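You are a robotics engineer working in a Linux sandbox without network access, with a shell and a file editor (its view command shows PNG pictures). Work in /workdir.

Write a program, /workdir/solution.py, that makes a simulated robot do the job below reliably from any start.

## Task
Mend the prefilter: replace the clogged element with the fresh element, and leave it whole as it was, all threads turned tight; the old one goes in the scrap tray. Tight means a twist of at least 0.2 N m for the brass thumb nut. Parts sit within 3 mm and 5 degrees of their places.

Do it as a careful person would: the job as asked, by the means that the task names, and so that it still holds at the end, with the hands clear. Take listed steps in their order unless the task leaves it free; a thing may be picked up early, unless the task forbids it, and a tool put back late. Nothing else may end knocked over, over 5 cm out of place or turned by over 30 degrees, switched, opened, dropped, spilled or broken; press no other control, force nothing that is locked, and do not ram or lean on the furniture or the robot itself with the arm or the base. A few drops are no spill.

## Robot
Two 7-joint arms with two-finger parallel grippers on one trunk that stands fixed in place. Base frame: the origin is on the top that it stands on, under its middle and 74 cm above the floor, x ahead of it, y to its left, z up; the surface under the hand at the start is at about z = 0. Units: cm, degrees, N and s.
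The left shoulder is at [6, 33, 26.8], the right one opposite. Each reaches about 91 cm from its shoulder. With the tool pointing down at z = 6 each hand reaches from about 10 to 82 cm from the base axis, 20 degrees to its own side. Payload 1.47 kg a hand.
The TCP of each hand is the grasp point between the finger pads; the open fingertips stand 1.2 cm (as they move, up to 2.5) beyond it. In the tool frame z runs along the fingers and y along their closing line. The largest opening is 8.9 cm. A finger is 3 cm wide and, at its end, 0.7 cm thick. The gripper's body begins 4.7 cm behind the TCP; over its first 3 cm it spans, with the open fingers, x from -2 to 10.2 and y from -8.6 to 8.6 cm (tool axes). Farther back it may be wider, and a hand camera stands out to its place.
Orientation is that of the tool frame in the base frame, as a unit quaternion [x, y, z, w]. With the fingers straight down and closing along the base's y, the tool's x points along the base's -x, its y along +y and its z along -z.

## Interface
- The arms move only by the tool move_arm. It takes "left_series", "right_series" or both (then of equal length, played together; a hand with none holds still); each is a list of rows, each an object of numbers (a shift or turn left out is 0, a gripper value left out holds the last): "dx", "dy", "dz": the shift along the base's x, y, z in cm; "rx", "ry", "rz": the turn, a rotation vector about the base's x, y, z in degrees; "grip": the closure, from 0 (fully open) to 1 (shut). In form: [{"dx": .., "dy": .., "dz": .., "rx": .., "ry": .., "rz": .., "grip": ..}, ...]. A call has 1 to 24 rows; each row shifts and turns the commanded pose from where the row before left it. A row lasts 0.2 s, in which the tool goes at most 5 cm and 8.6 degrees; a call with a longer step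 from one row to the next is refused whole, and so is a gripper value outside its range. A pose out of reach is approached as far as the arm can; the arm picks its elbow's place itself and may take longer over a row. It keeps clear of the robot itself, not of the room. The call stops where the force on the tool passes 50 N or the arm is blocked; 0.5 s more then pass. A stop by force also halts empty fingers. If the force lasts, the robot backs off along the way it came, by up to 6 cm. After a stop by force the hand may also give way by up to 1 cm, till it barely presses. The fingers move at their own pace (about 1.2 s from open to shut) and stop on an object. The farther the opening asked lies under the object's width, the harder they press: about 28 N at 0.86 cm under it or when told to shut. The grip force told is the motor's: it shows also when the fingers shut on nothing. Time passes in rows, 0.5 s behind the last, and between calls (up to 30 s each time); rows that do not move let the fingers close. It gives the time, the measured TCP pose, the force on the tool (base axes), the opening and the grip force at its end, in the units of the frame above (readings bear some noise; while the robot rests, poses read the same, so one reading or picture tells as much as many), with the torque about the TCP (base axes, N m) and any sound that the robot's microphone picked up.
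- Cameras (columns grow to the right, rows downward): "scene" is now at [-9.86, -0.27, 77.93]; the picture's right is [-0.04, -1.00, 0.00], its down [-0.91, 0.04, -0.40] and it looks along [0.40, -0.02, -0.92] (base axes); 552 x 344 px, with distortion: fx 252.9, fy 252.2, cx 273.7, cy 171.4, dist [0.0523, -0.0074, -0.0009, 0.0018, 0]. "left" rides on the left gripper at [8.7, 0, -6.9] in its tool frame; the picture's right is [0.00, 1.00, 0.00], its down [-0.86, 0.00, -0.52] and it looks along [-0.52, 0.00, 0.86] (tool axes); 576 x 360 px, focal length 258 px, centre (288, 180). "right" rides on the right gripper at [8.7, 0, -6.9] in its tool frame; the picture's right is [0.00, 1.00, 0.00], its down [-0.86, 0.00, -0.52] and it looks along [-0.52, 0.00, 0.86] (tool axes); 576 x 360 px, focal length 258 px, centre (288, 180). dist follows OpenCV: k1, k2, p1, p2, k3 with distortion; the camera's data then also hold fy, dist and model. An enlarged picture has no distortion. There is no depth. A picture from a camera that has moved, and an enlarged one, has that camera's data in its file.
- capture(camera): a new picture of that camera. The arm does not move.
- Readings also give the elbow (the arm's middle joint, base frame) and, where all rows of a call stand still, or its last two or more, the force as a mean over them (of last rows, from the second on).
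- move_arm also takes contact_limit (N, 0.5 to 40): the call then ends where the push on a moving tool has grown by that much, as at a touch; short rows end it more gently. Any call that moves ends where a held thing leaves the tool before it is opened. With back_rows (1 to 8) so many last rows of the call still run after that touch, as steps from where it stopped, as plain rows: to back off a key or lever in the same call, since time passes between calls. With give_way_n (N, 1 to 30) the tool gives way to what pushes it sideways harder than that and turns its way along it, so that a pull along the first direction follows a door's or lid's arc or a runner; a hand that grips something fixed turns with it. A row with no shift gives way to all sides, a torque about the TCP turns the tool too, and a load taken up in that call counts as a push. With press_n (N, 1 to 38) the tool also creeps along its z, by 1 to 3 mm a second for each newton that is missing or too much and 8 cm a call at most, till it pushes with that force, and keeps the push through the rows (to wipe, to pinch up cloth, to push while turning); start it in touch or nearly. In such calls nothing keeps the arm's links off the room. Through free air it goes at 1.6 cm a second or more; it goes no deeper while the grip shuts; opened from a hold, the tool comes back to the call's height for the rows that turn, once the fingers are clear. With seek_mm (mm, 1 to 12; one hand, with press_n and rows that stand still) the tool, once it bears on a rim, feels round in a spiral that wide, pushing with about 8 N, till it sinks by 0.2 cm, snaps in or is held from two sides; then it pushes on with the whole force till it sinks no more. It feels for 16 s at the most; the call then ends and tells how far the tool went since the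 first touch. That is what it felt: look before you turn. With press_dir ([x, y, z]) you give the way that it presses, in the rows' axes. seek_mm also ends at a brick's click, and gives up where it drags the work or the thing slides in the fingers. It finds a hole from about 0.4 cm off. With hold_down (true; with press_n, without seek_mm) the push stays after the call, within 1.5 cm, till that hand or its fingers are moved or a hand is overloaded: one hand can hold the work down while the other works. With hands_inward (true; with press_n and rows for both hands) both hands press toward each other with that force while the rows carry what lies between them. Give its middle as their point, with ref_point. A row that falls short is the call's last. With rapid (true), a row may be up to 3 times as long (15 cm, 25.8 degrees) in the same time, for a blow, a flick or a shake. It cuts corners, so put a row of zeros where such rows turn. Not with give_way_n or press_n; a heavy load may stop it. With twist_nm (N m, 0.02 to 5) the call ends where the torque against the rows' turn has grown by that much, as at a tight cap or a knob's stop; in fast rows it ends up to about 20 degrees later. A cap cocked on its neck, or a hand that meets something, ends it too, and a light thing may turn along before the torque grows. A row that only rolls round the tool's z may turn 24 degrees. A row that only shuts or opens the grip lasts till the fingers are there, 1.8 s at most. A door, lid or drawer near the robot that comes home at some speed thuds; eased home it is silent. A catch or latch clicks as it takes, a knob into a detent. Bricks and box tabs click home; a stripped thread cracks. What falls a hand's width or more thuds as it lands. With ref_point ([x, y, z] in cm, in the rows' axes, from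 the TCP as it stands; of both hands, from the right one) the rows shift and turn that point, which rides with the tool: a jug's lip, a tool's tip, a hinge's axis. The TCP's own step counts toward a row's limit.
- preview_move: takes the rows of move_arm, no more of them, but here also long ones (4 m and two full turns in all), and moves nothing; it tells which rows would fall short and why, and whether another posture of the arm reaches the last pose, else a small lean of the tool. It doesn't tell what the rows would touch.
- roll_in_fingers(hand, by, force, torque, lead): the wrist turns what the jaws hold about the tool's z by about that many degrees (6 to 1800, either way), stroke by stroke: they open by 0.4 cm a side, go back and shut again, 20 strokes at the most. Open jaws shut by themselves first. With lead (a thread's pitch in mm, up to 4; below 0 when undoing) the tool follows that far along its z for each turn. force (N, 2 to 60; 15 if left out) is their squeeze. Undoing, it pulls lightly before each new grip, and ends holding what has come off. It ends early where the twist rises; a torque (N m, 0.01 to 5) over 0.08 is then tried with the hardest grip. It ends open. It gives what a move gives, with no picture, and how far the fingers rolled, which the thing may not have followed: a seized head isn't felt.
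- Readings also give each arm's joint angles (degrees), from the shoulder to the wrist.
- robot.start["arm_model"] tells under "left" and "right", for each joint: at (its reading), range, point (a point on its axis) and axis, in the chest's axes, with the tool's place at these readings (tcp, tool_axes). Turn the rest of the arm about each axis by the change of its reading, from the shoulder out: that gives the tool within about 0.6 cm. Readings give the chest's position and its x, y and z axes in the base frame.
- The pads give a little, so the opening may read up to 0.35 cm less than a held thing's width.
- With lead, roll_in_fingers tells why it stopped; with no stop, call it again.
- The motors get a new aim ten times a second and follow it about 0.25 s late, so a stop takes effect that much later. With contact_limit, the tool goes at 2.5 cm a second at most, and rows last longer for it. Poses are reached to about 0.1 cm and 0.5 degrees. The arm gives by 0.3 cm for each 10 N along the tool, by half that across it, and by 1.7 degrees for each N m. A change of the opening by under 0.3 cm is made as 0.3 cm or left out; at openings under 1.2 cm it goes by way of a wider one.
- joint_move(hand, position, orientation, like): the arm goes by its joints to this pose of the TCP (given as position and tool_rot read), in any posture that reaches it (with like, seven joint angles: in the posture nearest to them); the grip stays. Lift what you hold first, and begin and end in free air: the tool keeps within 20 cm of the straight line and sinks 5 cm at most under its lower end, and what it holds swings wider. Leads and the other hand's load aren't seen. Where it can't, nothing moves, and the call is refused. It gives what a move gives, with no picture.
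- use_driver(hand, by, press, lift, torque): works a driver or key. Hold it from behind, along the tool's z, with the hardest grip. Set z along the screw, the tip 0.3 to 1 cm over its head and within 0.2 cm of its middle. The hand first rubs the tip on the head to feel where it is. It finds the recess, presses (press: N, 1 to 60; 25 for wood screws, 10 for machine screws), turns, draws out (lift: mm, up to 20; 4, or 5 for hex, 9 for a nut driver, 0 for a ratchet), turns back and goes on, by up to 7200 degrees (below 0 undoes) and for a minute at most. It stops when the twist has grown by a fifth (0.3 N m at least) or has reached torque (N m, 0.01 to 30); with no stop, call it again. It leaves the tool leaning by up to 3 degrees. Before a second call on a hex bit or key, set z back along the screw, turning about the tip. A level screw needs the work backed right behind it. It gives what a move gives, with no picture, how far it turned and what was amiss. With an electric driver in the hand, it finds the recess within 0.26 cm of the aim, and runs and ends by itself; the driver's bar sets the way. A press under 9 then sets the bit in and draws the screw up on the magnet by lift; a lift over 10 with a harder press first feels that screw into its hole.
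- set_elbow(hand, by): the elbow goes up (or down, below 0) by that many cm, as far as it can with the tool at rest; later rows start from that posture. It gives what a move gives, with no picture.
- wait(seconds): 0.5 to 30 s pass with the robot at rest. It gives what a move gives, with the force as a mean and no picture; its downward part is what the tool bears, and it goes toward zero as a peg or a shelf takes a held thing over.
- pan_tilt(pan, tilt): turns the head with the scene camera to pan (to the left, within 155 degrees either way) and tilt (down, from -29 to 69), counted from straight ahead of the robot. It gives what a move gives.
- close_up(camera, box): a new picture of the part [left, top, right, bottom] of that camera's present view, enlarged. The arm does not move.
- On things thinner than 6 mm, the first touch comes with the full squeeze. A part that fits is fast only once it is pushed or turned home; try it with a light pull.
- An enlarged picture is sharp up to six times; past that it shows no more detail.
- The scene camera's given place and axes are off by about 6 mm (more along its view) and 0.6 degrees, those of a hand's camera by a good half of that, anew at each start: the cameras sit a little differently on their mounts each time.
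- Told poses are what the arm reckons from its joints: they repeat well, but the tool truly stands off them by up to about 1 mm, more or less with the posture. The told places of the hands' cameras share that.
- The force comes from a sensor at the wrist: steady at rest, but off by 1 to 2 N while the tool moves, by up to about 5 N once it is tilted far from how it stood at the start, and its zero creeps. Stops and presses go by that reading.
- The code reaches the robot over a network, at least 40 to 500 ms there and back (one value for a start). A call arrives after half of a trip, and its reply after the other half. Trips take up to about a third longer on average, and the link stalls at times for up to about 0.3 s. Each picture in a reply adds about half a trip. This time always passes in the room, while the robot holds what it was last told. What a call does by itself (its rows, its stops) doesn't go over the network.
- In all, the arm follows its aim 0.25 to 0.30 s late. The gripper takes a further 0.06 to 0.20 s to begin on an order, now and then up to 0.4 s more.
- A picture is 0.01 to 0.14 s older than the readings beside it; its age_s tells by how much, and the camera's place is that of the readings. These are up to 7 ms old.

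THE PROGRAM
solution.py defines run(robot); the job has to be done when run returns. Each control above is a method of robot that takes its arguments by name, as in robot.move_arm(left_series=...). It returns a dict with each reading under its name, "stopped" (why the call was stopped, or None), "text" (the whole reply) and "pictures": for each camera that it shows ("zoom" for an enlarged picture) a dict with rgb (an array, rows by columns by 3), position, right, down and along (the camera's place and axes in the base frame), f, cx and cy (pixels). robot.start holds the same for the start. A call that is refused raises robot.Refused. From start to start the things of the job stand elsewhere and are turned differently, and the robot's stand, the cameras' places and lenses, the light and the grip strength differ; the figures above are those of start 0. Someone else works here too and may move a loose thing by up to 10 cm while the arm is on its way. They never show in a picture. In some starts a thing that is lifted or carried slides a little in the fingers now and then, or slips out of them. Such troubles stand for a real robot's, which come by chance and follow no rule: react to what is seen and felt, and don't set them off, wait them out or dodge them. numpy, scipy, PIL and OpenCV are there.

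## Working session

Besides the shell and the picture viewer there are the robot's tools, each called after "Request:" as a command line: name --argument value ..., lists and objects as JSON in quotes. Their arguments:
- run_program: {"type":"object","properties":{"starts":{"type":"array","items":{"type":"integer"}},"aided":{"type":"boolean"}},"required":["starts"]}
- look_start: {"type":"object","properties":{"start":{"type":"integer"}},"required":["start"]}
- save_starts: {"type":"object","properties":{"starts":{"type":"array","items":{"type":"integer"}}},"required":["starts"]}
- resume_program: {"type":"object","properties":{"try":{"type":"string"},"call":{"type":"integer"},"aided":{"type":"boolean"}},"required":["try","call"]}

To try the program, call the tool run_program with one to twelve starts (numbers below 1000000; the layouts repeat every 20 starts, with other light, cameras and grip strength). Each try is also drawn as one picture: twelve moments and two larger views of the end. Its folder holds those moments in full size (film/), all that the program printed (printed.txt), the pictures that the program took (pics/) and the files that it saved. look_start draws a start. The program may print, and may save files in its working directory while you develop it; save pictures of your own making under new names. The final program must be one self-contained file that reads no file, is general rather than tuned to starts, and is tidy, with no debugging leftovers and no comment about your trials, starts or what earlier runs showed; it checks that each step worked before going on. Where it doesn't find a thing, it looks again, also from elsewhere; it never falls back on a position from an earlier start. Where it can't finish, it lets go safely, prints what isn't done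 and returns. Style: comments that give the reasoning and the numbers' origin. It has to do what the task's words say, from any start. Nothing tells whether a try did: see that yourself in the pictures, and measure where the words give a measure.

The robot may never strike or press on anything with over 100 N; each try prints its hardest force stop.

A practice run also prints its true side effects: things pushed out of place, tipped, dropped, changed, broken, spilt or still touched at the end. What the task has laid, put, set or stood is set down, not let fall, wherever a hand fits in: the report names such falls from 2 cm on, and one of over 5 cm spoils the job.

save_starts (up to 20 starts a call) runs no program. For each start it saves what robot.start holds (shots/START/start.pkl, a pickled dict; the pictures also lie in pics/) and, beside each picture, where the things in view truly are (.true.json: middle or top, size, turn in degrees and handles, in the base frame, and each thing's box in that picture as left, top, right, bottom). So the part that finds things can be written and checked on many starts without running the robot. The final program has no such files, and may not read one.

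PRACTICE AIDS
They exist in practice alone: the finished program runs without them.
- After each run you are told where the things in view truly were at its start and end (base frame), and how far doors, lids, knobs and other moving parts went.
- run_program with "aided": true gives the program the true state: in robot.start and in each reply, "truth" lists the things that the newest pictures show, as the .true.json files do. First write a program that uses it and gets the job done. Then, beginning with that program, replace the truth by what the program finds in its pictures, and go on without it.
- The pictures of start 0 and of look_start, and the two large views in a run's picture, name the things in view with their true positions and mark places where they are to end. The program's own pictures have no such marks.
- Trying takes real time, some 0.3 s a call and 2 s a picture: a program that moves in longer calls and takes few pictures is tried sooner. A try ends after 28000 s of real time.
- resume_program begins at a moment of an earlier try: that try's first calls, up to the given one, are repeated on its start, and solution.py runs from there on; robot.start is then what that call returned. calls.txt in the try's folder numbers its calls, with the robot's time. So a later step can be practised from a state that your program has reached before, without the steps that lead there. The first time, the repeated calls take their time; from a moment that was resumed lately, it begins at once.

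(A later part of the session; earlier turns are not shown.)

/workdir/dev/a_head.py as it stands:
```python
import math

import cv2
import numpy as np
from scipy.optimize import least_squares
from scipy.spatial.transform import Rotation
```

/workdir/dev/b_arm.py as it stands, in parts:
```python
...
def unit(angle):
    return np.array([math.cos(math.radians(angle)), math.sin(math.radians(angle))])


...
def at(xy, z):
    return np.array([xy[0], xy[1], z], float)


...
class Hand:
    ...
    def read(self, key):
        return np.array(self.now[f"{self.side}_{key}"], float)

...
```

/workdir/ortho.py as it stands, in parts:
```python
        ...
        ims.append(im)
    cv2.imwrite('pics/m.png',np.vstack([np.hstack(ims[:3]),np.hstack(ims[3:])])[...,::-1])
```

Request:
resume_program --try "016_start0" --call 13 --aided true

```text
start 0: the program ran to its end; ended at 154 s after 70 calls; force stops 0; side effects: sf nut is still touched; picture: runs/018_start0/film.png
truly, at the start (base frame, cm): fresh element middle [31.3, 3.0, 2.5], turned 113.0 degrees; filter cover middle [26.5, 10.2, 7.7], turned -135.0 degrees; brass thumb nut middle [29.9, 13.6, 12.3], turned -135.0 degrees; brass thumb nut middle [23.1, 6.9, 12.3], turned -135.0 degrees; clogged element middle [26.5, 10.2, 6.5], turned -135.0 degrees; scrap top [17.3, -11.7, 0.4], turned -135.0 degrees; leaflet middle [65.2, 19.3, 13.3], turned -156.0 degrees; scrap tray middle [17.3, -11.7, 1.1], turned -135.0 degrees
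truly, at the end (base frame, cm): fresh element middle [31.3, 3.0, 2.5], turned 113.0 degrees; filter cover middle [26.5, 10.2, 7.7], turned -135.0 degrees; brass thumb nut middle [29.9, 13.6, 12.3], turned -135.0 degrees; brass thumb nut middle [23.1, 6.9, 12.3], turned -155.0 degrees; clogged element middle [26.5, 10.2, 6.5], turned -135.0 degrees; scrap top [17.3, -11.7, 0.4], turned -135.0 degrees; scrap tray middle [17.3, -11.7, 1.1], turned -135.0 degrees
tw 0.1 phi 159.1 yaw -131.0 Tz -0.04 F [ 0.  -1.   0.4] 2.56 ['stopped in row 2 (right hand): the torque grew by the amount asked; the commanded pose is ']
tw 0.15 phi 153.7 yaw -133.0 Tz -0.09 F [-0.3  0.2  0.3] 2.52 ['stopped in row 3 (right hand): the torque grew by the amount asked; the commanded pose is ']
tw 0.18 phi 151.6 yaw -135.0 Tz -0.05 F [-0.4  0.2  0.2] 2.52 ['stopped in row 3 (right hand): the torque grew by the amount asked; the commanded pose is ']
tw 0.2 phi 148.6 yaw -137.0 Tz -0.08 F [-0.7 -0.4 -0.2] 2.52 ['stopped in row 4 (right hand): the torque grew by the amount asked; the commanded pose is ']
tw 0.22 phi 146.2 yaw -140.0 Tz -0.11 F [-0.6 -1.3  1.6] 2.52 ['stopped in row 5 (right hand): the torque grew by the amount asked; the commanded pose is ']
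tw 0.25 phi 133.2 yaw -149.0 Tz -0.12 F [-0.9 -0.2  0. ] 2.52 ['stopped in row 8 (right hand): the torque grew by the amount asked; the commanded pose is ']
tw 0.28 phi 159.5 yaw -149.0 Tz -0.04 F [0.1 0.6 0.1] 2.56 ['stopped in row 2 (right hand): the torque grew by the amount asked; the commanded pose is ']
tw 0.3 phi 64.4 yaw -152.0 Tz 0.01 F [ 0.8  0.9 -2.6] 2.56 
tw 0.35 phi 158.5 yaw -153.0 Tz -0.04 F [-0.1  0.   0.1] 2.56 ['stopped in row 3 (right hand): the torque grew by the amount asked; the commanded pose is ']
fast 23 phi 9.2 yaw -153.0 Tz 0.17 F [2.1 1.2 0.4] 2.52 
fast 23 phi 9.3 yaw -154.0 Tz 0.20 F [ 1.3  2.2 -3.9] 2.52 
fast 23 phi 9.4 yaw -154.0 Tz 0.19 F [ 0.8 -0.8  0.4] 2.52 
fast 10 phi 10.4 yaw -155.0 Tz 0.21 F [0.5 0.4 0.1] 2.48 
fast 10 phi 10.4 yaw -155.0 Tz 0.06 F [1.8 0.8 0.5] 2.52
```

```bash
cd /workdir; cat > show.py <<'EOF'
import pickle,sys,numpy as np,cv2
def sheet(ims,cols,out='pics/m.png',w=None):
    if w: ims=[cv2.resize(i,(w,int(i.shape[0]*w/i.shape[1])),interpolation=cv2.INTER_AREA if i.shape[1]>w else cv2.INTER_CUBIC) for i in ims]
    h=max(i.shape[0] for i in ims); w=max(i.shape[1] for i in ims)
    W=np.zeros((h*((len(ims)+cols-1)//cols),w*cols,3),np.uint8)
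    for k,i in enumerate(ims):
        if i.ndim==2: i=np.dstack([i]*3)
        W[h*(k//cols):h*(k//cols)+i.shape[0],w*(k%cols):w*(k%cols)+i.shape[1]]=i
    cv2.imwrite(out,W[...,::-1])
def label(i,t):
    i=np.ascontiguousarray(i.copy()); cv2.putText(i,str(t),(3,13),0,.45,(255,255,0),1); return i
def data(run): return pickle.load(open(f'runs/{run}/data.pkl','rb'))
EOF
python3 -c "
from show import *
D=data('014_start24')
print([(d[0],d[1],d[2]['rgb'].shape[:2]) for d in D[:26]])
sheet([label(d[2]['rgb'],d[0]+' '+d[1]) for d in D[:24]],4,w=440)
"
```

```text
[('survey', 'scene', (344, 552)), ('survey', 'scene', (344, 552)), ('survey', 'scenezoom', (347, 552)), ('survey', 'scenezoom', (347, 552)), ('survey', 'scene', (344, 552)), ('survey', 'scenezoom', (347, 552)), ('cal', 'right', (360, 576)), ('cal', 'rightzoom', (360, 576)), ('cal', 'rightzoom', (360, 576)), ('cal', 'right', (360, 576)), ('cal', 'rightzoom', (360, 576)), ('cal', 'rightzoom', (360, 576)), ('cal', 'right', (360, 576)), ('cal', 'rightzoom', (360, 576)), ('cal', 'rightzoom', (360, 576)), ('hover', 'right', (360, 576)), ('hover', 'rightzoom', (360, 576)), ('near', 'right', (360, 576)), ('near', 'rightzoom', (360, 576)), ('held', 'right', (360, 576)), ('lost', 'right', (360, 576)), ('lost', 'right', (360, 576)), ('hover', 'right', (360, 576)), ('hover', 'rightzoom', (360, 576)), ('hover', 'right', (360, 576)), ('hover', 'rightzoom', (360, 576))]
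```

View /workdir/pics/m.png

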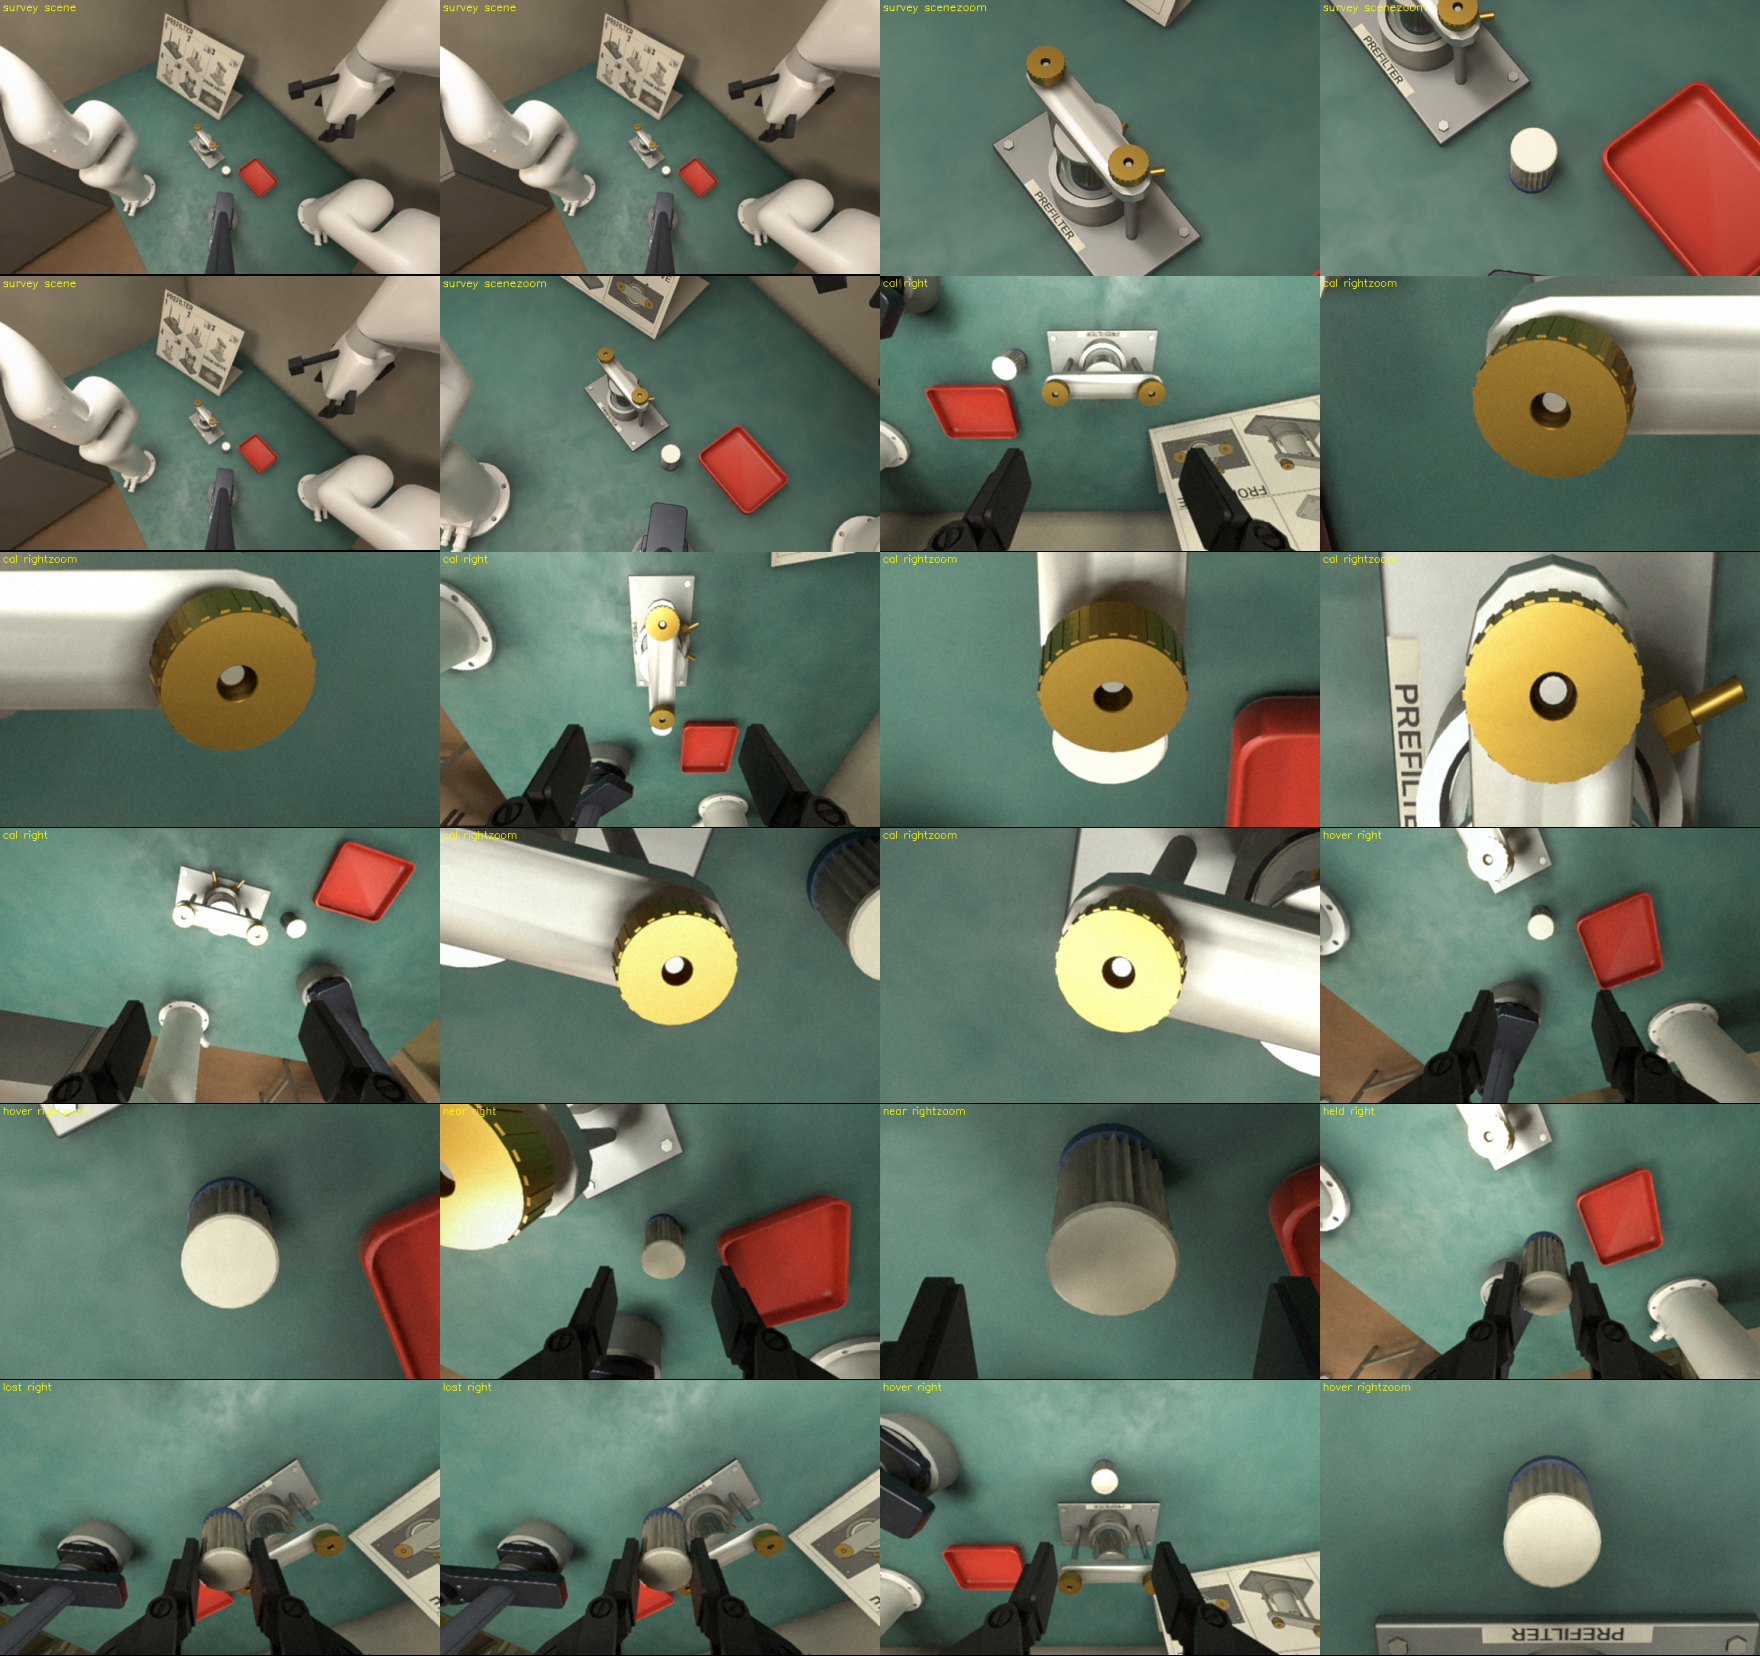

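```bash
cd /workdir; cat > dev/c_see.py <<'EOF'
class View:
    """One picture with the camera that took it."""

    def __init__(self, picture):
        self.rgb = np.asarray(picture["rgb"], np.float32)
        self.origin = np.array(picture["position"], float)
        self.axes = np.array([picture[k] for k in ("right", "down", "along")], float)
        self.focus = np.array([picture["f"], picture.get("fy") or picture["f"]])
        self.centre = np.array([picture["cx"], picture["cy"]])
        self.dist = picture.get("dist")

    def pixels(self, points):
        local = (np.asarray(points, float) - self.origin) @ self.axes.T
        depth = np.maximum(local[..., 2], 1e-3)
        x, y = local[..., 0] / depth, local[..., 1] / depth
        if self.dist is not None:
            k1, k2, p1, p2, k3 = self.dist
            r2 = np.minimum(x * x + y * y, 3.0)
            gain = 1 + r2 * (k1 + r2 * (k2 + r2 * k3))
            x, y = (x * gain + 2 * p1 * x * y + p2 * (r2 + 2 * x * x),
                    y * gain + 2 * p2 * x * y + p1 * (r2 + 2 * y * y))
        return np.stack([x, y], -1) * self.focus + self.centre

    def colours(self, points):
        uv = self.pixels(points).astype(np.float32)
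        return cv2.remap(self.rgb, uv[..., 0], uv[..., 1], cv2.INTER_LINEAR, borderMode=cv2.BORDER_REPLICATE)

    def plan(self, xy, z, half, cell):
        steps = np.arange(-half, half + cell / 2, cell)
        x, y = np.meshgrid(xy[0] + steps, xy[1] + steps, indexing="ij")
        points = np.stack([x, y, np.full_like(x, z)], -1)
        return points, self.colours(points)
EOF
cat > t1.py <<'EOF'
exec(open('dev/a_head.py').read()); exec(open('dev/c_see.py').read())
from show import *
ims=[]
for s in range(20,32):
    D=data(f'014_start{s}'); v=View(D[0][2])
    P,c=v.plan((28,6),0,36,0.25)
    L=np.log(cv2.GaussianBlur(c,(0,0),1)+8); g=L[...,1]-L[...,0]
    near=np.linalg.norm(P[...,:2]-[22,5],axis=-1)<20
    m=np.percentile(g[near],60)
    print(s,np.percentile(g[near],[5,10,20,30,50,70,90]).round(2))
    ims.append(np.hstack([c[::-1,::-1].astype('u1'),cv2.applyColorMap(np.clip((g+0.2)/0.8*255,0,255).astype('u1'),cv2.COLORMAP_JET)[::-1,::-1,::-1]]))
sheet(ims,3,w=500)
EOF
python3 t1.py
```

```text
20 [-0.94 -0.12 -0.01  0.16  0.23  0.25  0.29]
21 [-0.91 -0.12 -0.    0.15  0.24  0.26  0.3 ]
22 [-0.87 -0.09 -0.02  0.06  0.23  0.26  0.29]
23 [-0.9  -0.07 -0.02  0.13  0.23  0.24  0.28]
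24 [-0.91 -0.11 -0.01  0.17  0.23  0.26  0.29]
25 [-0.99 -0.8  -0.01  0.15  0.21  0.23  0.26]
26 [-0.88 -0.05 -0.01  0.2   0.24  0.27  0.3 ]
27 [-0.92 -0.76 -0.05  0.01  0.21  0.23  0.28]
28 [-0.95 -0.72 -0.01  0.08  0.24  0.26  0.29]
29 [-0.91 -0.07 -0.02  0.16  0.21  0.24  0.27]
30 [-0.97 -0.79 -0.03  0.05  0.21  0.24  0.28]
31 [-0.92 -0.18 -0.04  0.01  0.21  0.24  0.28]
```

View /workdir/pics/m.png

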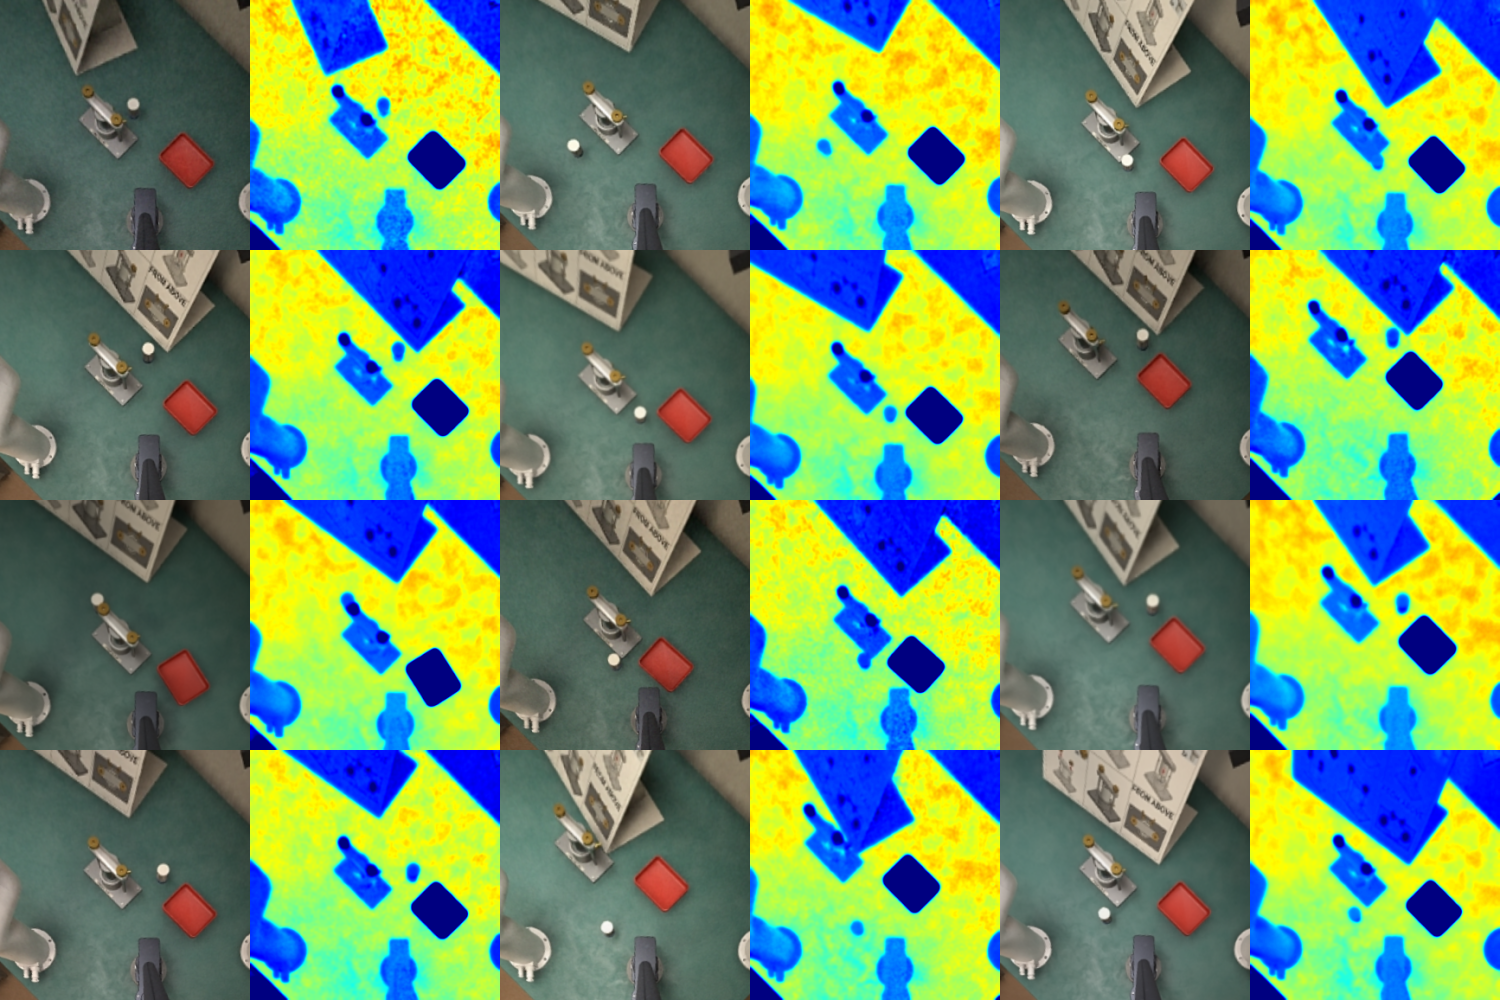

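```bash
cd /workdir; cat > dev/c_see.py <<'EOF'
class View:
    """One picture with the camera that took it."""

    def __init__(self, picture):
        self.rgb = np.asarray(picture["rgb"], np.float32)
        self.origin = np.array(picture["position"], float)
        self.axes = np.array([picture[k] for k in ("right", "down", "along")], float)
        self.focus = np.array([picture["f"], picture.get("fy") or picture["f"]])
        self.centre = np.array([picture["cx"], picture["cy"]])
        self.dist = picture.get("dist")

    def pixels(self, points):
        local = (np.asarray(points, float) - self.origin) @ self.axes.T
        depth = np.maximum(local[..., 2], 1e-3)
        x, y = local[..., 0] / depth, local[..., 1] / depth
        if self.dist is not None:
            k1, k2, p1, p2, k3 = self.dist
            r2 = np.minimum(x * x + y * y, 3.0)
            gain = 1 + r2 * (k1 + r2 * (k2 + r2 * k3))
            x, y = (x * gain + 2 * p1 * x * y + p2 * (r2 + 2 * x * x),
                    y * gain + 2 * p2 * x * y + p1 * (r2 + 2 * y * y))
        return np.stack([x, y], -1) * self.focus + self.centre

    def colours(self, points):
        uv = self.pixels(points).astype(np.float32)
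        return cv2.remap(self.rgb, uv[..., 0], uv[..., 1], cv2.INTER_LINEAR, borderMode=cv2.BORDER_REPLICATE)

    def plan(self, xy, z, half, cell):
        steps = np.arange(-half, half + cell / 2, cell)
        x, y = np.meshgrid(xy[0] + steps, xy[1] + steps, indexing="ij")
        points = np.stack([x, y, np.full_like(x, z)], -1)
        return points, self.colours(points)

    def cast(self, points, z):
        """Where the lines of sight through these points meet the level z."""
        ray = np.asarray(points, float) - self.origin
        return (self.origin + ray * (z - self.origin[2]) / ray[..., 2:])[..., :2]


def circle(xy, z, radii, count):
    """Points on concentric level circles, as an array of angles by radii by 3."""
    turn = np.linspace(0, 2 * np.pi, count, endpoint=False)[:, None]
    radii = np.atleast_1d(radii)[None]
    x, y = xy[0] + radii * np.cos(turn), xy[1] + radii * np.sin(turn)
    return np.stack([x, y, np.full_like(x, z)], -1)


def tints(colours):
    """Green over red and blue over green, as logarithms: they hardly change with the light."""
    log = np.log(np.asarray(colours) + 8.0)
    return log[..., 1] - log[..., 0], log[..., 2] - log[..., 1]


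def find_discs(view, xy, half, z, radius, most=12):
    """Level discs of this radius at this height around xy, as (share of the rim seen, xy)."""
    cells = 10
    cell = radius / cells
    points, colours = view.plan(xy, z, half + radius, cell)
    light = cv2.GaussianBlur(np.log(colours + 20.0), (0, 0), 0.9)
    gx, gy = np.gradient(light, axis=(0, 1))
    xx, yy, cross = (gx * gx).sum(-1), (gy * gy).sum(-1), (gx * gy).sum(-1)
    votes = np.zeros_like(xx)
    for angle in range(0, 180, 10):
        c, s = unit(angle).astype(np.float32)
        radial = xx * c * c + yy * s * s + 2 * cross * c * s
        edge = np.sqrt(np.maximum(radial, 0)) - 1.5 * np.sqrt(np.maximum(xx + yy - radial, 0))
        edge = np.maximum(edge, 0)
        edge /= edge + 0.04
        for sign in (cells, -cells):
            votes += cv2.warpAffine(edge, np.float32([[1, 0, sign * s], [0, 1, sign * c]]), edge.shape[::-1]) / 36
    peaks = np.argwhere(votes >= cv2.dilate(votes, np.ones((7, 7))))
    peaks = sorted(map(tuple, peaks), key=lambda p: -votes[p])[:most]
    return [(float(votes[p]), points[p][:2]) for p in peaks]


def fit_disc(view, xy, z, radius):
    """Refine a disc on its rim; gives its middle, its radius and the share of the rim that agrees."""
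    xy, size = np.array(xy, float), radius
    for window in (0.16, 0.08):
        radii = size * (1 + np.linspace(-window, window, 41))
        points = circle(xy, z, radii, 90)
        colours = cv2.GaussianBlur(view.colours(points), (0, 0), sigmaX=0.2 / window, sigmaY=0.6)
        slope = np.linalg.norm(np.gradient(colours, axis=1), axis=-1)
        crest = (slope[:, 1:-1] >= slope[:, :-2]) & (slope[:, 1:-1] > slope[:, 2:])
        crest &= slope[:, 1:-1] > 0.45 * slope.max(1, keepdims=True)
        index = crest.argmax(1) + 1
        good = crest.any(1) & (slope[np.arange(90), index] > 6 * window)
        if good.sum() < 20:
            return xy, size, 0.0
        rim = points[np.arange(90), index, :2][good]
        misfit = lambda p: np.linalg.norm(rim - p[:2], axis=1) - p[2]
        fit = least_squares(misfit, [*xy, size], loss="cauchy", f_scale=0.015 * radius)
        xy, size = fit.x[:2], fit.x[2]
    return xy, size, float((abs(fit.fun) < 0.035 * radius).sum() / 90)
EOF
cat > t2.py <<'EOF'
exec(open('dev/a_head.py').read()); exec(open('dev/c_see.py').read())
from show import *
import time
np.set_printoptions(suppress=True,precision=2)
for s in range(20,32):
    D=data(f'014_start{s}'); v=View(D[5][2]); T=D[0][5]
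    N=[np.array(t['centre'][:2]) for t in T if 'nut' in t['name']]; E=[np.array(t['centre'][:2]) for t in T if 'fresh' in t['name']]
    for name,z,r,true in (('nut',13.2,1.26,N),('el',5,1.58,E)):
        c=find_discs(v,(26,6),26,z,r,5); out=''
        for sc,xy in c:
            g,b=tints(np.median(v.colours(circle(xy,z,[0.5*r,0.7*r],24)).reshape(-1,3),0))
            d=min([np.linalg.norm(xy-t) for t in true]+[99])
            out+=f" | {'*' if d<2 else ' '}{sc:.2f} g{g:.2f} b{b:.2f}"+(f' d{d:.1f}' if d<2 else '')
        print(s,name,out)
EOF
time python3 t2.py
```

```text
Traceback (most recent call last):
  File "/workdir/t2.py", line 9, in <module>
    c=find_discs(v,(26,6),26,z,r,5); out=''
  File "<string>", line 64, in find_discs
NameError: name 'unit' is not defined

real	0m0.372s
user	0m0.467s
sys	0m0.073s
```

```bash
cd /workdir; sed -i "s#exec(open('dev/a_head.py').read()); #exec(open('dev/a_head.py').read()); exec(open('dev/b_arm.py').read()); #" t2.py; time python3 t2.py
```

```text
20 nut  |  0.83 g-0.06 b-0.08 | *0.79 g-0.27 b-0.78 d0.2 | *0.79 g-0.26 b-0.76 d0.4 |  0.55 g0.06 b-0.08 |  0.53 g0.09 b-0.11
20 el  | *0.93 g-0.05 b-0.09 d0.4 |  0.75 g-0.27 b-0.74 |  0.75 g-0.26 b-0.77 |  0.52 g0.07 b-0.08 |  0.50 g0.00 b0.06
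21 nut  |  0.83 g-0.02 b-0.08 | *0.80 g-0.25 b-0.83 d0.9 | *0.80 g-0.24 b-0.82 d0.7 |  0.53 g-0.02 b-0.07 |  0.52 g0.02 b-0.12
21 el  | *0.91 g-0.01 b-0.08 d0.7 |  0.74 g-0.23 b-0.82 |  0.73 g-0.25 b-0.80 |  0.55 g-0.01 b-0.11 | *0.52 g0.05 b-0.08 d1.6
22 nut  |  0.83 g-0.01 b-0.06 | *0.79 g-0.25 b-0.82 d1.2 | *0.79 g-0.23 b-0.82 d1.3 |  0.54 g0.06 b-0.13 |  0.53 g0.04 b-0.11
22 el  | *0.84 g-0.01 b-0.06 d1.3 |  0.77 g-0.24 b-0.82 |  0.72 g-0.23 b-0.79 |  0.59 g0.01 b0.04 |  0.53 g0.03 b-0.08
23 nut  |  0.85 g-0.06 b-0.11 | *0.81 g-0.26 b-0.82 d1.1 | *0.78 g-0.27 b-0.83 d1.2 | *0.56 g0.02 b-0.09 d1.9 | *0.55 g0.04 b-0.12 d1.5
23 el  | *0.93 g-0.06 b-0.11 d1.2 |  0.76 g-0.26 b-0.81 |  0.75 g-0.24 b-0.82 |  0.55 g0.01 b-0.14 |  0.50 g-0.01 b0.01
24 nut  |  0.84 g-0.03 b-0.08 | *0.78 g-0.26 b-0.84 d1.8 | *0.77 g-0.24 b-0.84 d1.8 |  0.53 g-0.01 b-0.13 |  0.50 g-0.20 b-0.72
24 el  | *0.91 g-0.03 b-0.08 d1.9 |  0.76 g-0.26 b-0.83 |  0.73 g-0.24 b-0.81 |  0.51 g-0.01 b-0.11 |  0.50 g-0.01 b0.01
25 nut  |  0.83 g-0.06 b-0.11 | *0.77 g-0.28 b-0.83 d1.5 | *0.74 g-0.27 b-0.83 d1.3 | *0.57 g-0.25 b-0.81 d1.3 | *0.55 g-0.15 b-0.77 d1.3
25 el  | *0.92 g-0.06 b-0.11 d1.2 |  0.73 g-0.25 b-0.81 |  0.69 g-0.28 b-0.83 |  0.51 g-0.21 b-0.76 |  0.51 g-0.01 b0.03
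26 nut  |  0.81 g-0.05 b-0.10 | *0.76 g-0.26 b-0.83 d0.8 | *0.73 g-0.26 b-0.81 d1.0 |  0.52 g-0.03 b-0.10 |  0.50 g0.02 b-0.11
26 el  | *0.90 g-0.05 b-0.10 d0.8 |  0.75 g-0.25 b-0.81 |  0.74 g-0.26 b-0.81 |  0.55 g-0.00 b0.03 |  0.51 g-0.02 b-0.08
27 nut  |  0.84 g-0.07 b-0.13 | *0.79 g-0.28 b-0.85 d0.7 | *0.76 g-0.28 b-0.86 d0.8 |  0.56 g-0.04 b-0.14 |  0.52 g-0.01 b-0.11
27 el  | *0.92 g-0.07 b-0.13 d0.9 |  0.77 g-0.27 b-0.83 |  0.73 g-0.26 b-0.80 |  0.51 g0.02 b-0.08 |  0.50 g-0.26 b-0.76
28 nut  |  0.79 g-0.03 b-0.10 | *0.77 g-0.24 b-0.80 d1.0 | *0.77 g-0.25 b-0.80 d1.2 | *0.51 g-0.21 b-0.69 d1.2 |  0.48 g0.11 b-0.07
28 el  | *0.90 g-0.03 b-0.10 d1.1 |  0.75 g-0.24 b-0.78 |  0.72 g-0.25 b-0.78 |  0.50 g-0.21 b-0.65 |  0.50 g0.06 b-0.09
29 nut  |  0.83 g-0.07 b-0.10 | *0.78 g-0.27 b-0.81 d1.0 | *0.78 g-0.29 b-0.81 d1.0 |  0.54 g-0.04 b-0.06 |  0.54 g-0.02 b-0.08
29 el  | *0.91 g-0.07 b-0.10 d1.0 |  0.74 g-0.26 b-0.79 |  0.74 g-0.29 b-0.79 |  0.55 g-0.03 b-0.07 |  0.51 g0.01 b-0.07
30 nut  |  0.78 g-0.01 b-0.02 | *0.76 g-0.25 b-0.82 d0.4 | *0.75 g-0.26 b-0.84 d0.5 | *0.56 g-0.24 b-0.67 d0.5 | *0.50 g-0.18 b-0.76 d1.0
30 el  | *0.89 g-0.01 b-0.02 d0.3 |  0.73 g-0.24 b-0.83 |  0.69 g-0.26 b-0.83 |  0.69 g-0.26 b-0.82 |  0.51 g-0.01 b0.02
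31 nut  |  0.84 g-0.00 b-0.02 | *0.80 g-0.25 b-0.80 d0.3 | *0.77 g-0.24 b-0.79 d0.3 |  0.53 g0.00 b-0.07 |  0.51 g0.02 b-0.08
31 el  | *0.91 g-0.00 b-0.02 d0.6 |  0.76 g-0.25 b-0.77 |  0.74 g-0.23 b-0.78 |  0.52 g-0.00 b-0.04 |  0.51 g-0.04 b-0.10
real	0m1.301s
user	0m1.635s
sys	0m0.187s
```

```bash
cd /workdir; cat > t3.py <<'EOF'
exec(open('dev/a_head.py').read()); exec(open('dev/b_arm.py').read()); exec(open('dev/c_see.py').read())
from show import *
np.set_printoptions(suppress=True,precision=3,linewidth=200)
def mounted(p,q,m):
    v=View(p); R=Rotation.from_quat(q)
    v.origin=v.origin+R.apply(m[:3]); v.axes=Rotation.from_rotvec(R.apply(m[3:]),degrees=True).apply(v.axes)
    return v
for s in range(20,32):
    D=data(f'014_start{s}'); T=D[0][5]
    C=np.array([t['centre'][:2] for t in T if 'cover' in t['name']][0]); k=round((C[0]-26.5)/3.5355); C=np.array([26.5,10.25])+k*3.5355
    N=[C+q*4.8*unit(45) for q in (-1,1)]
    obs=[]; info=''
    for i,d in enumerate([d for d in D if d[0]=='cal' and d[1]=='rightzoom']):
        v=View(d[2]); sc,xy=find_discs(v,N[i%2],1.5,13.2,1.26,1)[0]
        xy,r,sh=fit_disc(v,xy,13.2,1.26)
        info+=f' {sc:.2f}/{r:.3f}/{sh:.2f}'
        obs.append((i%2,d,v.pixels(at(xy,13.2))))
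    def res(p):
        out=[]
        for j,d,uv in obs:
            v=mounted(d[2],d[4],p[4:]); ray=np.append((uv-v.centre)/v.focus,1)@v.axes
            out+=list((v.cast(v.origin+ray,13.2)-p[2*j:2*j+2])/0.02)
        return np.r_[out,p[4:]/0.35]
    f=least_squares(res,np.r_[N[0],N[1],np.zeros(6)])
    print(s,info); m=f.x[4:]
    o=''
    for d in D:
        if d[1]=='rightzoom' and d[0] in('hover','near'):
            t=[t for t in d[5] if 'fresh' in t['name']]
            if not t or t[0]['tilt']>3: continue
            E=np.array(t[0]['centre'][:2]); v=mounted(d[2],d[4],m)
            sc,xy=find_discs(v,E,1.5,5,1.58,1)[0]; xy,r,sh=fit_disc(v,xy,5,1.58)
            o+=f' {d[0][0]}{(xy-E).round(2)}{r:.2f}/{sh:.2f}'
    print('   err',f.x[:4]-np.r_[N[0],N[1]],'span %.3f'%np.linalg.norm(f.x[:2]-f.x[2:4]),'rms %.3f'%(0.02*np.sqrt((f.fun[:-6]**2).mean())),m.round(2)); print('  ',o[:130])
EOF
time python3 t3.py
```

```text
20  0.78/1.326/0.99 0.79/1.323/1.00 0.83/1.325/1.00 0.76/1.330/0.97 0.85/1.320/1.00 0.85/1.322/1.00
   err [ 0.192 -0.01   0.159 -0.029] span 9.563 rms 0.004 [ 0.08  0.2   0.4   0.17 -0.16 -0.03]
    h[0.03 0.04]1.57/0.97 n[0.22 0.11]1.57/0.80
21  0.80/1.283/0.98 0.76/1.284/1.00 0.85/1.283/1.00 0.78/1.282/0.94 0.87/1.291/0.99 0.82/1.288/1.00
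   err [ 0.019  0.116 -0.013  0.134] span 9.590 rms 0.002 [-0.22 -0.35 -0.24  0.02  0.02  0.05]
   
22  0.77/1.290/0.97 0.78/1.278/0.99 0.83/1.285/0.98 0.71/1.281/0.97 0.77/1.290/0.98 0.83/1.295/1.00
   err [ 0.023 -0.142  0.007 -0.156] span 9.578 rms 0.006 [ 0.36  0.38 -0.22 -0.22  0.13 -0.05]
    h[-0.07 -0.07]1.57/0.97
23  0.79/1.294/0.98 0.79/1.302/1.00 0.84/1.298/1.00 0.79/1.296/0.96 0.83/1.306/1.00 0.82/1.302/0.99
   err [0.219 0.004 0.24  0.032] span 9.635 rms 0.004 [ 0.39  0.02 -0.15  0.35  0.18  0.  ]
    h[ 0.17 -0.03]1.60/0.93 n[0.23 0.02]1.60/0.93
24  0.81/1.299/0.98 0.79/1.299/1.00 0.84/1.295/1.00 0.74/1.297/0.94 0.89/1.303/0.99 0.83/1.305/0.98
   err [-0.152 -0.068 -0.153 -0.02 ] span 9.633 rms 0.004 [-0.09 -0.3  -0.15 -0.07  0.11  0.05]
    h[-0.16  0.02]1.56/0.94 n[-0.1   0.02]1.59/0.79 h[-0.21 -0.07]1.60/0.89 h[-0.18 -0.09]1.60/0.92 n[-0.22 -0.06]1.60/0.86 h[-0.16 -
25  0.79/1.283/1.00 0.80/1.280/1.00 0.82/1.278/1.00 0.76/1.282/0.98 0.89/1.286/0.99 0.81/1.287/1.00
   err [-0.011 -0.177 -0.071 -0.215] span 9.530 rms 0.006 [-0.08  0.09 -0.11  0.17 -0.14 -0.01]
    h[-0.09 -0.25]1.58/0.87 n[-0.2  -0.16]1.56/0.98 h[-0.15 -0.2 ]1.58/0.87 n[-0.14 -0.06]1.56/0.90
26  0.80/1.303/0.99 0.78/1.302/1.00 0.80/1.305/1.00 0.75/1.302/0.99 0.83/1.307/0.99 0.82/1.307/1.00
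   err [0.087 0.056 0.201 0.088] span 9.704 rms 0.005 [ 0.36 -0.18 -0.23 -0.05  0.26  0.03]
    h[0.01 0.08]1.60/0.96 n[ 0.13 -0.01]1.61/1.00
27  0.76/1.320/1.00 0.78/1.323/0.99 0.72/1.327/0.99 0.77/1.330/0.94 0.90/1.325/0.99 0.85/1.322/1.00
   err [ 0.142 -0.035  0.191 -0.071] span 9.609 rms 0.004 [ 0.06  0.13  0.31  0.1  -0.07 -0.02]
    h[ 0.08 -0.01]1.58/0.98 n[0.07 0.04]1.58/0.90 h[0.14 0.02]1.58/1.00 n[0.11 0.05]1.58/0.92 h[ 0.14 -0.05]1.59/0.96
28  0.78/1.332/1.00 0.79/1.339/1.00 0.82/1.340/1.00 0.75/1.347/0.93 0.88/1.334/0.99 0.85/1.328/1.00
   err [-0.058 -0.129 -0.03  -0.09 ] span 9.648 rms 0.004 [-0.34 -0.08  0.44  0.33 -0.19  0.01]
    h[-0.14 -0.02]1.57/1.00 n[ 0.   -0.03]1.59/0.90
29  0.81/1.250/0.98 0.81/1.252/1.00 0.83/1.245/1.00 0.73/1.247/0.96 0.82/1.267/0.98 0.82/1.266/1.00
   err [0.138 0.16  0.084 0.12 ] span 9.533 rms 0.003 [-0.04  0.19 -0.59 -0.02  0.03 -0.03]
    h[0.02 0.23]1.56/1.00 n[0.14 0.25]1.56/0.89 h[0.02 0.21]1.58/1.00 n[-0.03  0.25]1.56/0.93
30  0.75/1.366/0.97 0.76/1.363/0.99 0.78/1.371/1.00 0.72/1.382/0.92 0.87/1.351/0.99 0.81/1.354/1.00
   err [0.136 0.125 0.201 0.134] span 9.652 rms 0.007 [-0.36 -0.42  0.77 -0.2  -0.19  0.05]
    h[0.09 0.23]1.59/0.99 n[0.05 0.21]1.60/0.97
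31  0.77/1.290/0.97 0.76/1.297/1.00 0.81/1.293/0.98 0.74/1.296/0.99 0.86/1.299/0.99 0.81/1.296/1.00
   err [-0.112  0.093 -0.137  0.073] span 9.569 rms 0.004 [ 0.06 -0.04 -0.02  0.29 -0.07  0.01]
    h[-0.18  0.16]1.57/1.00 n[-0.19  0.2 ]1.57/0.94
real	0m1.242s
user	0m1.311s
sys	0m0.104s
```

```bash
cd /workdir; ls runs/009_start0/pics/*.png runs/010_start0/pics/*.png | wc -l; python3 -c "
from show import *
import glob
fs=sorted(glob.glob('runs/009_start0/pics/*.png'))[3:]+sorted(glob.glob('runs/010_start0/pics/*.png'))
print(len(fs))
sheet([label(cv2.imread(f)[...,::-1],f[5:8]+f[-14:]) for f in fs[:35]],5,w=300)"
```

```text
38
35
```

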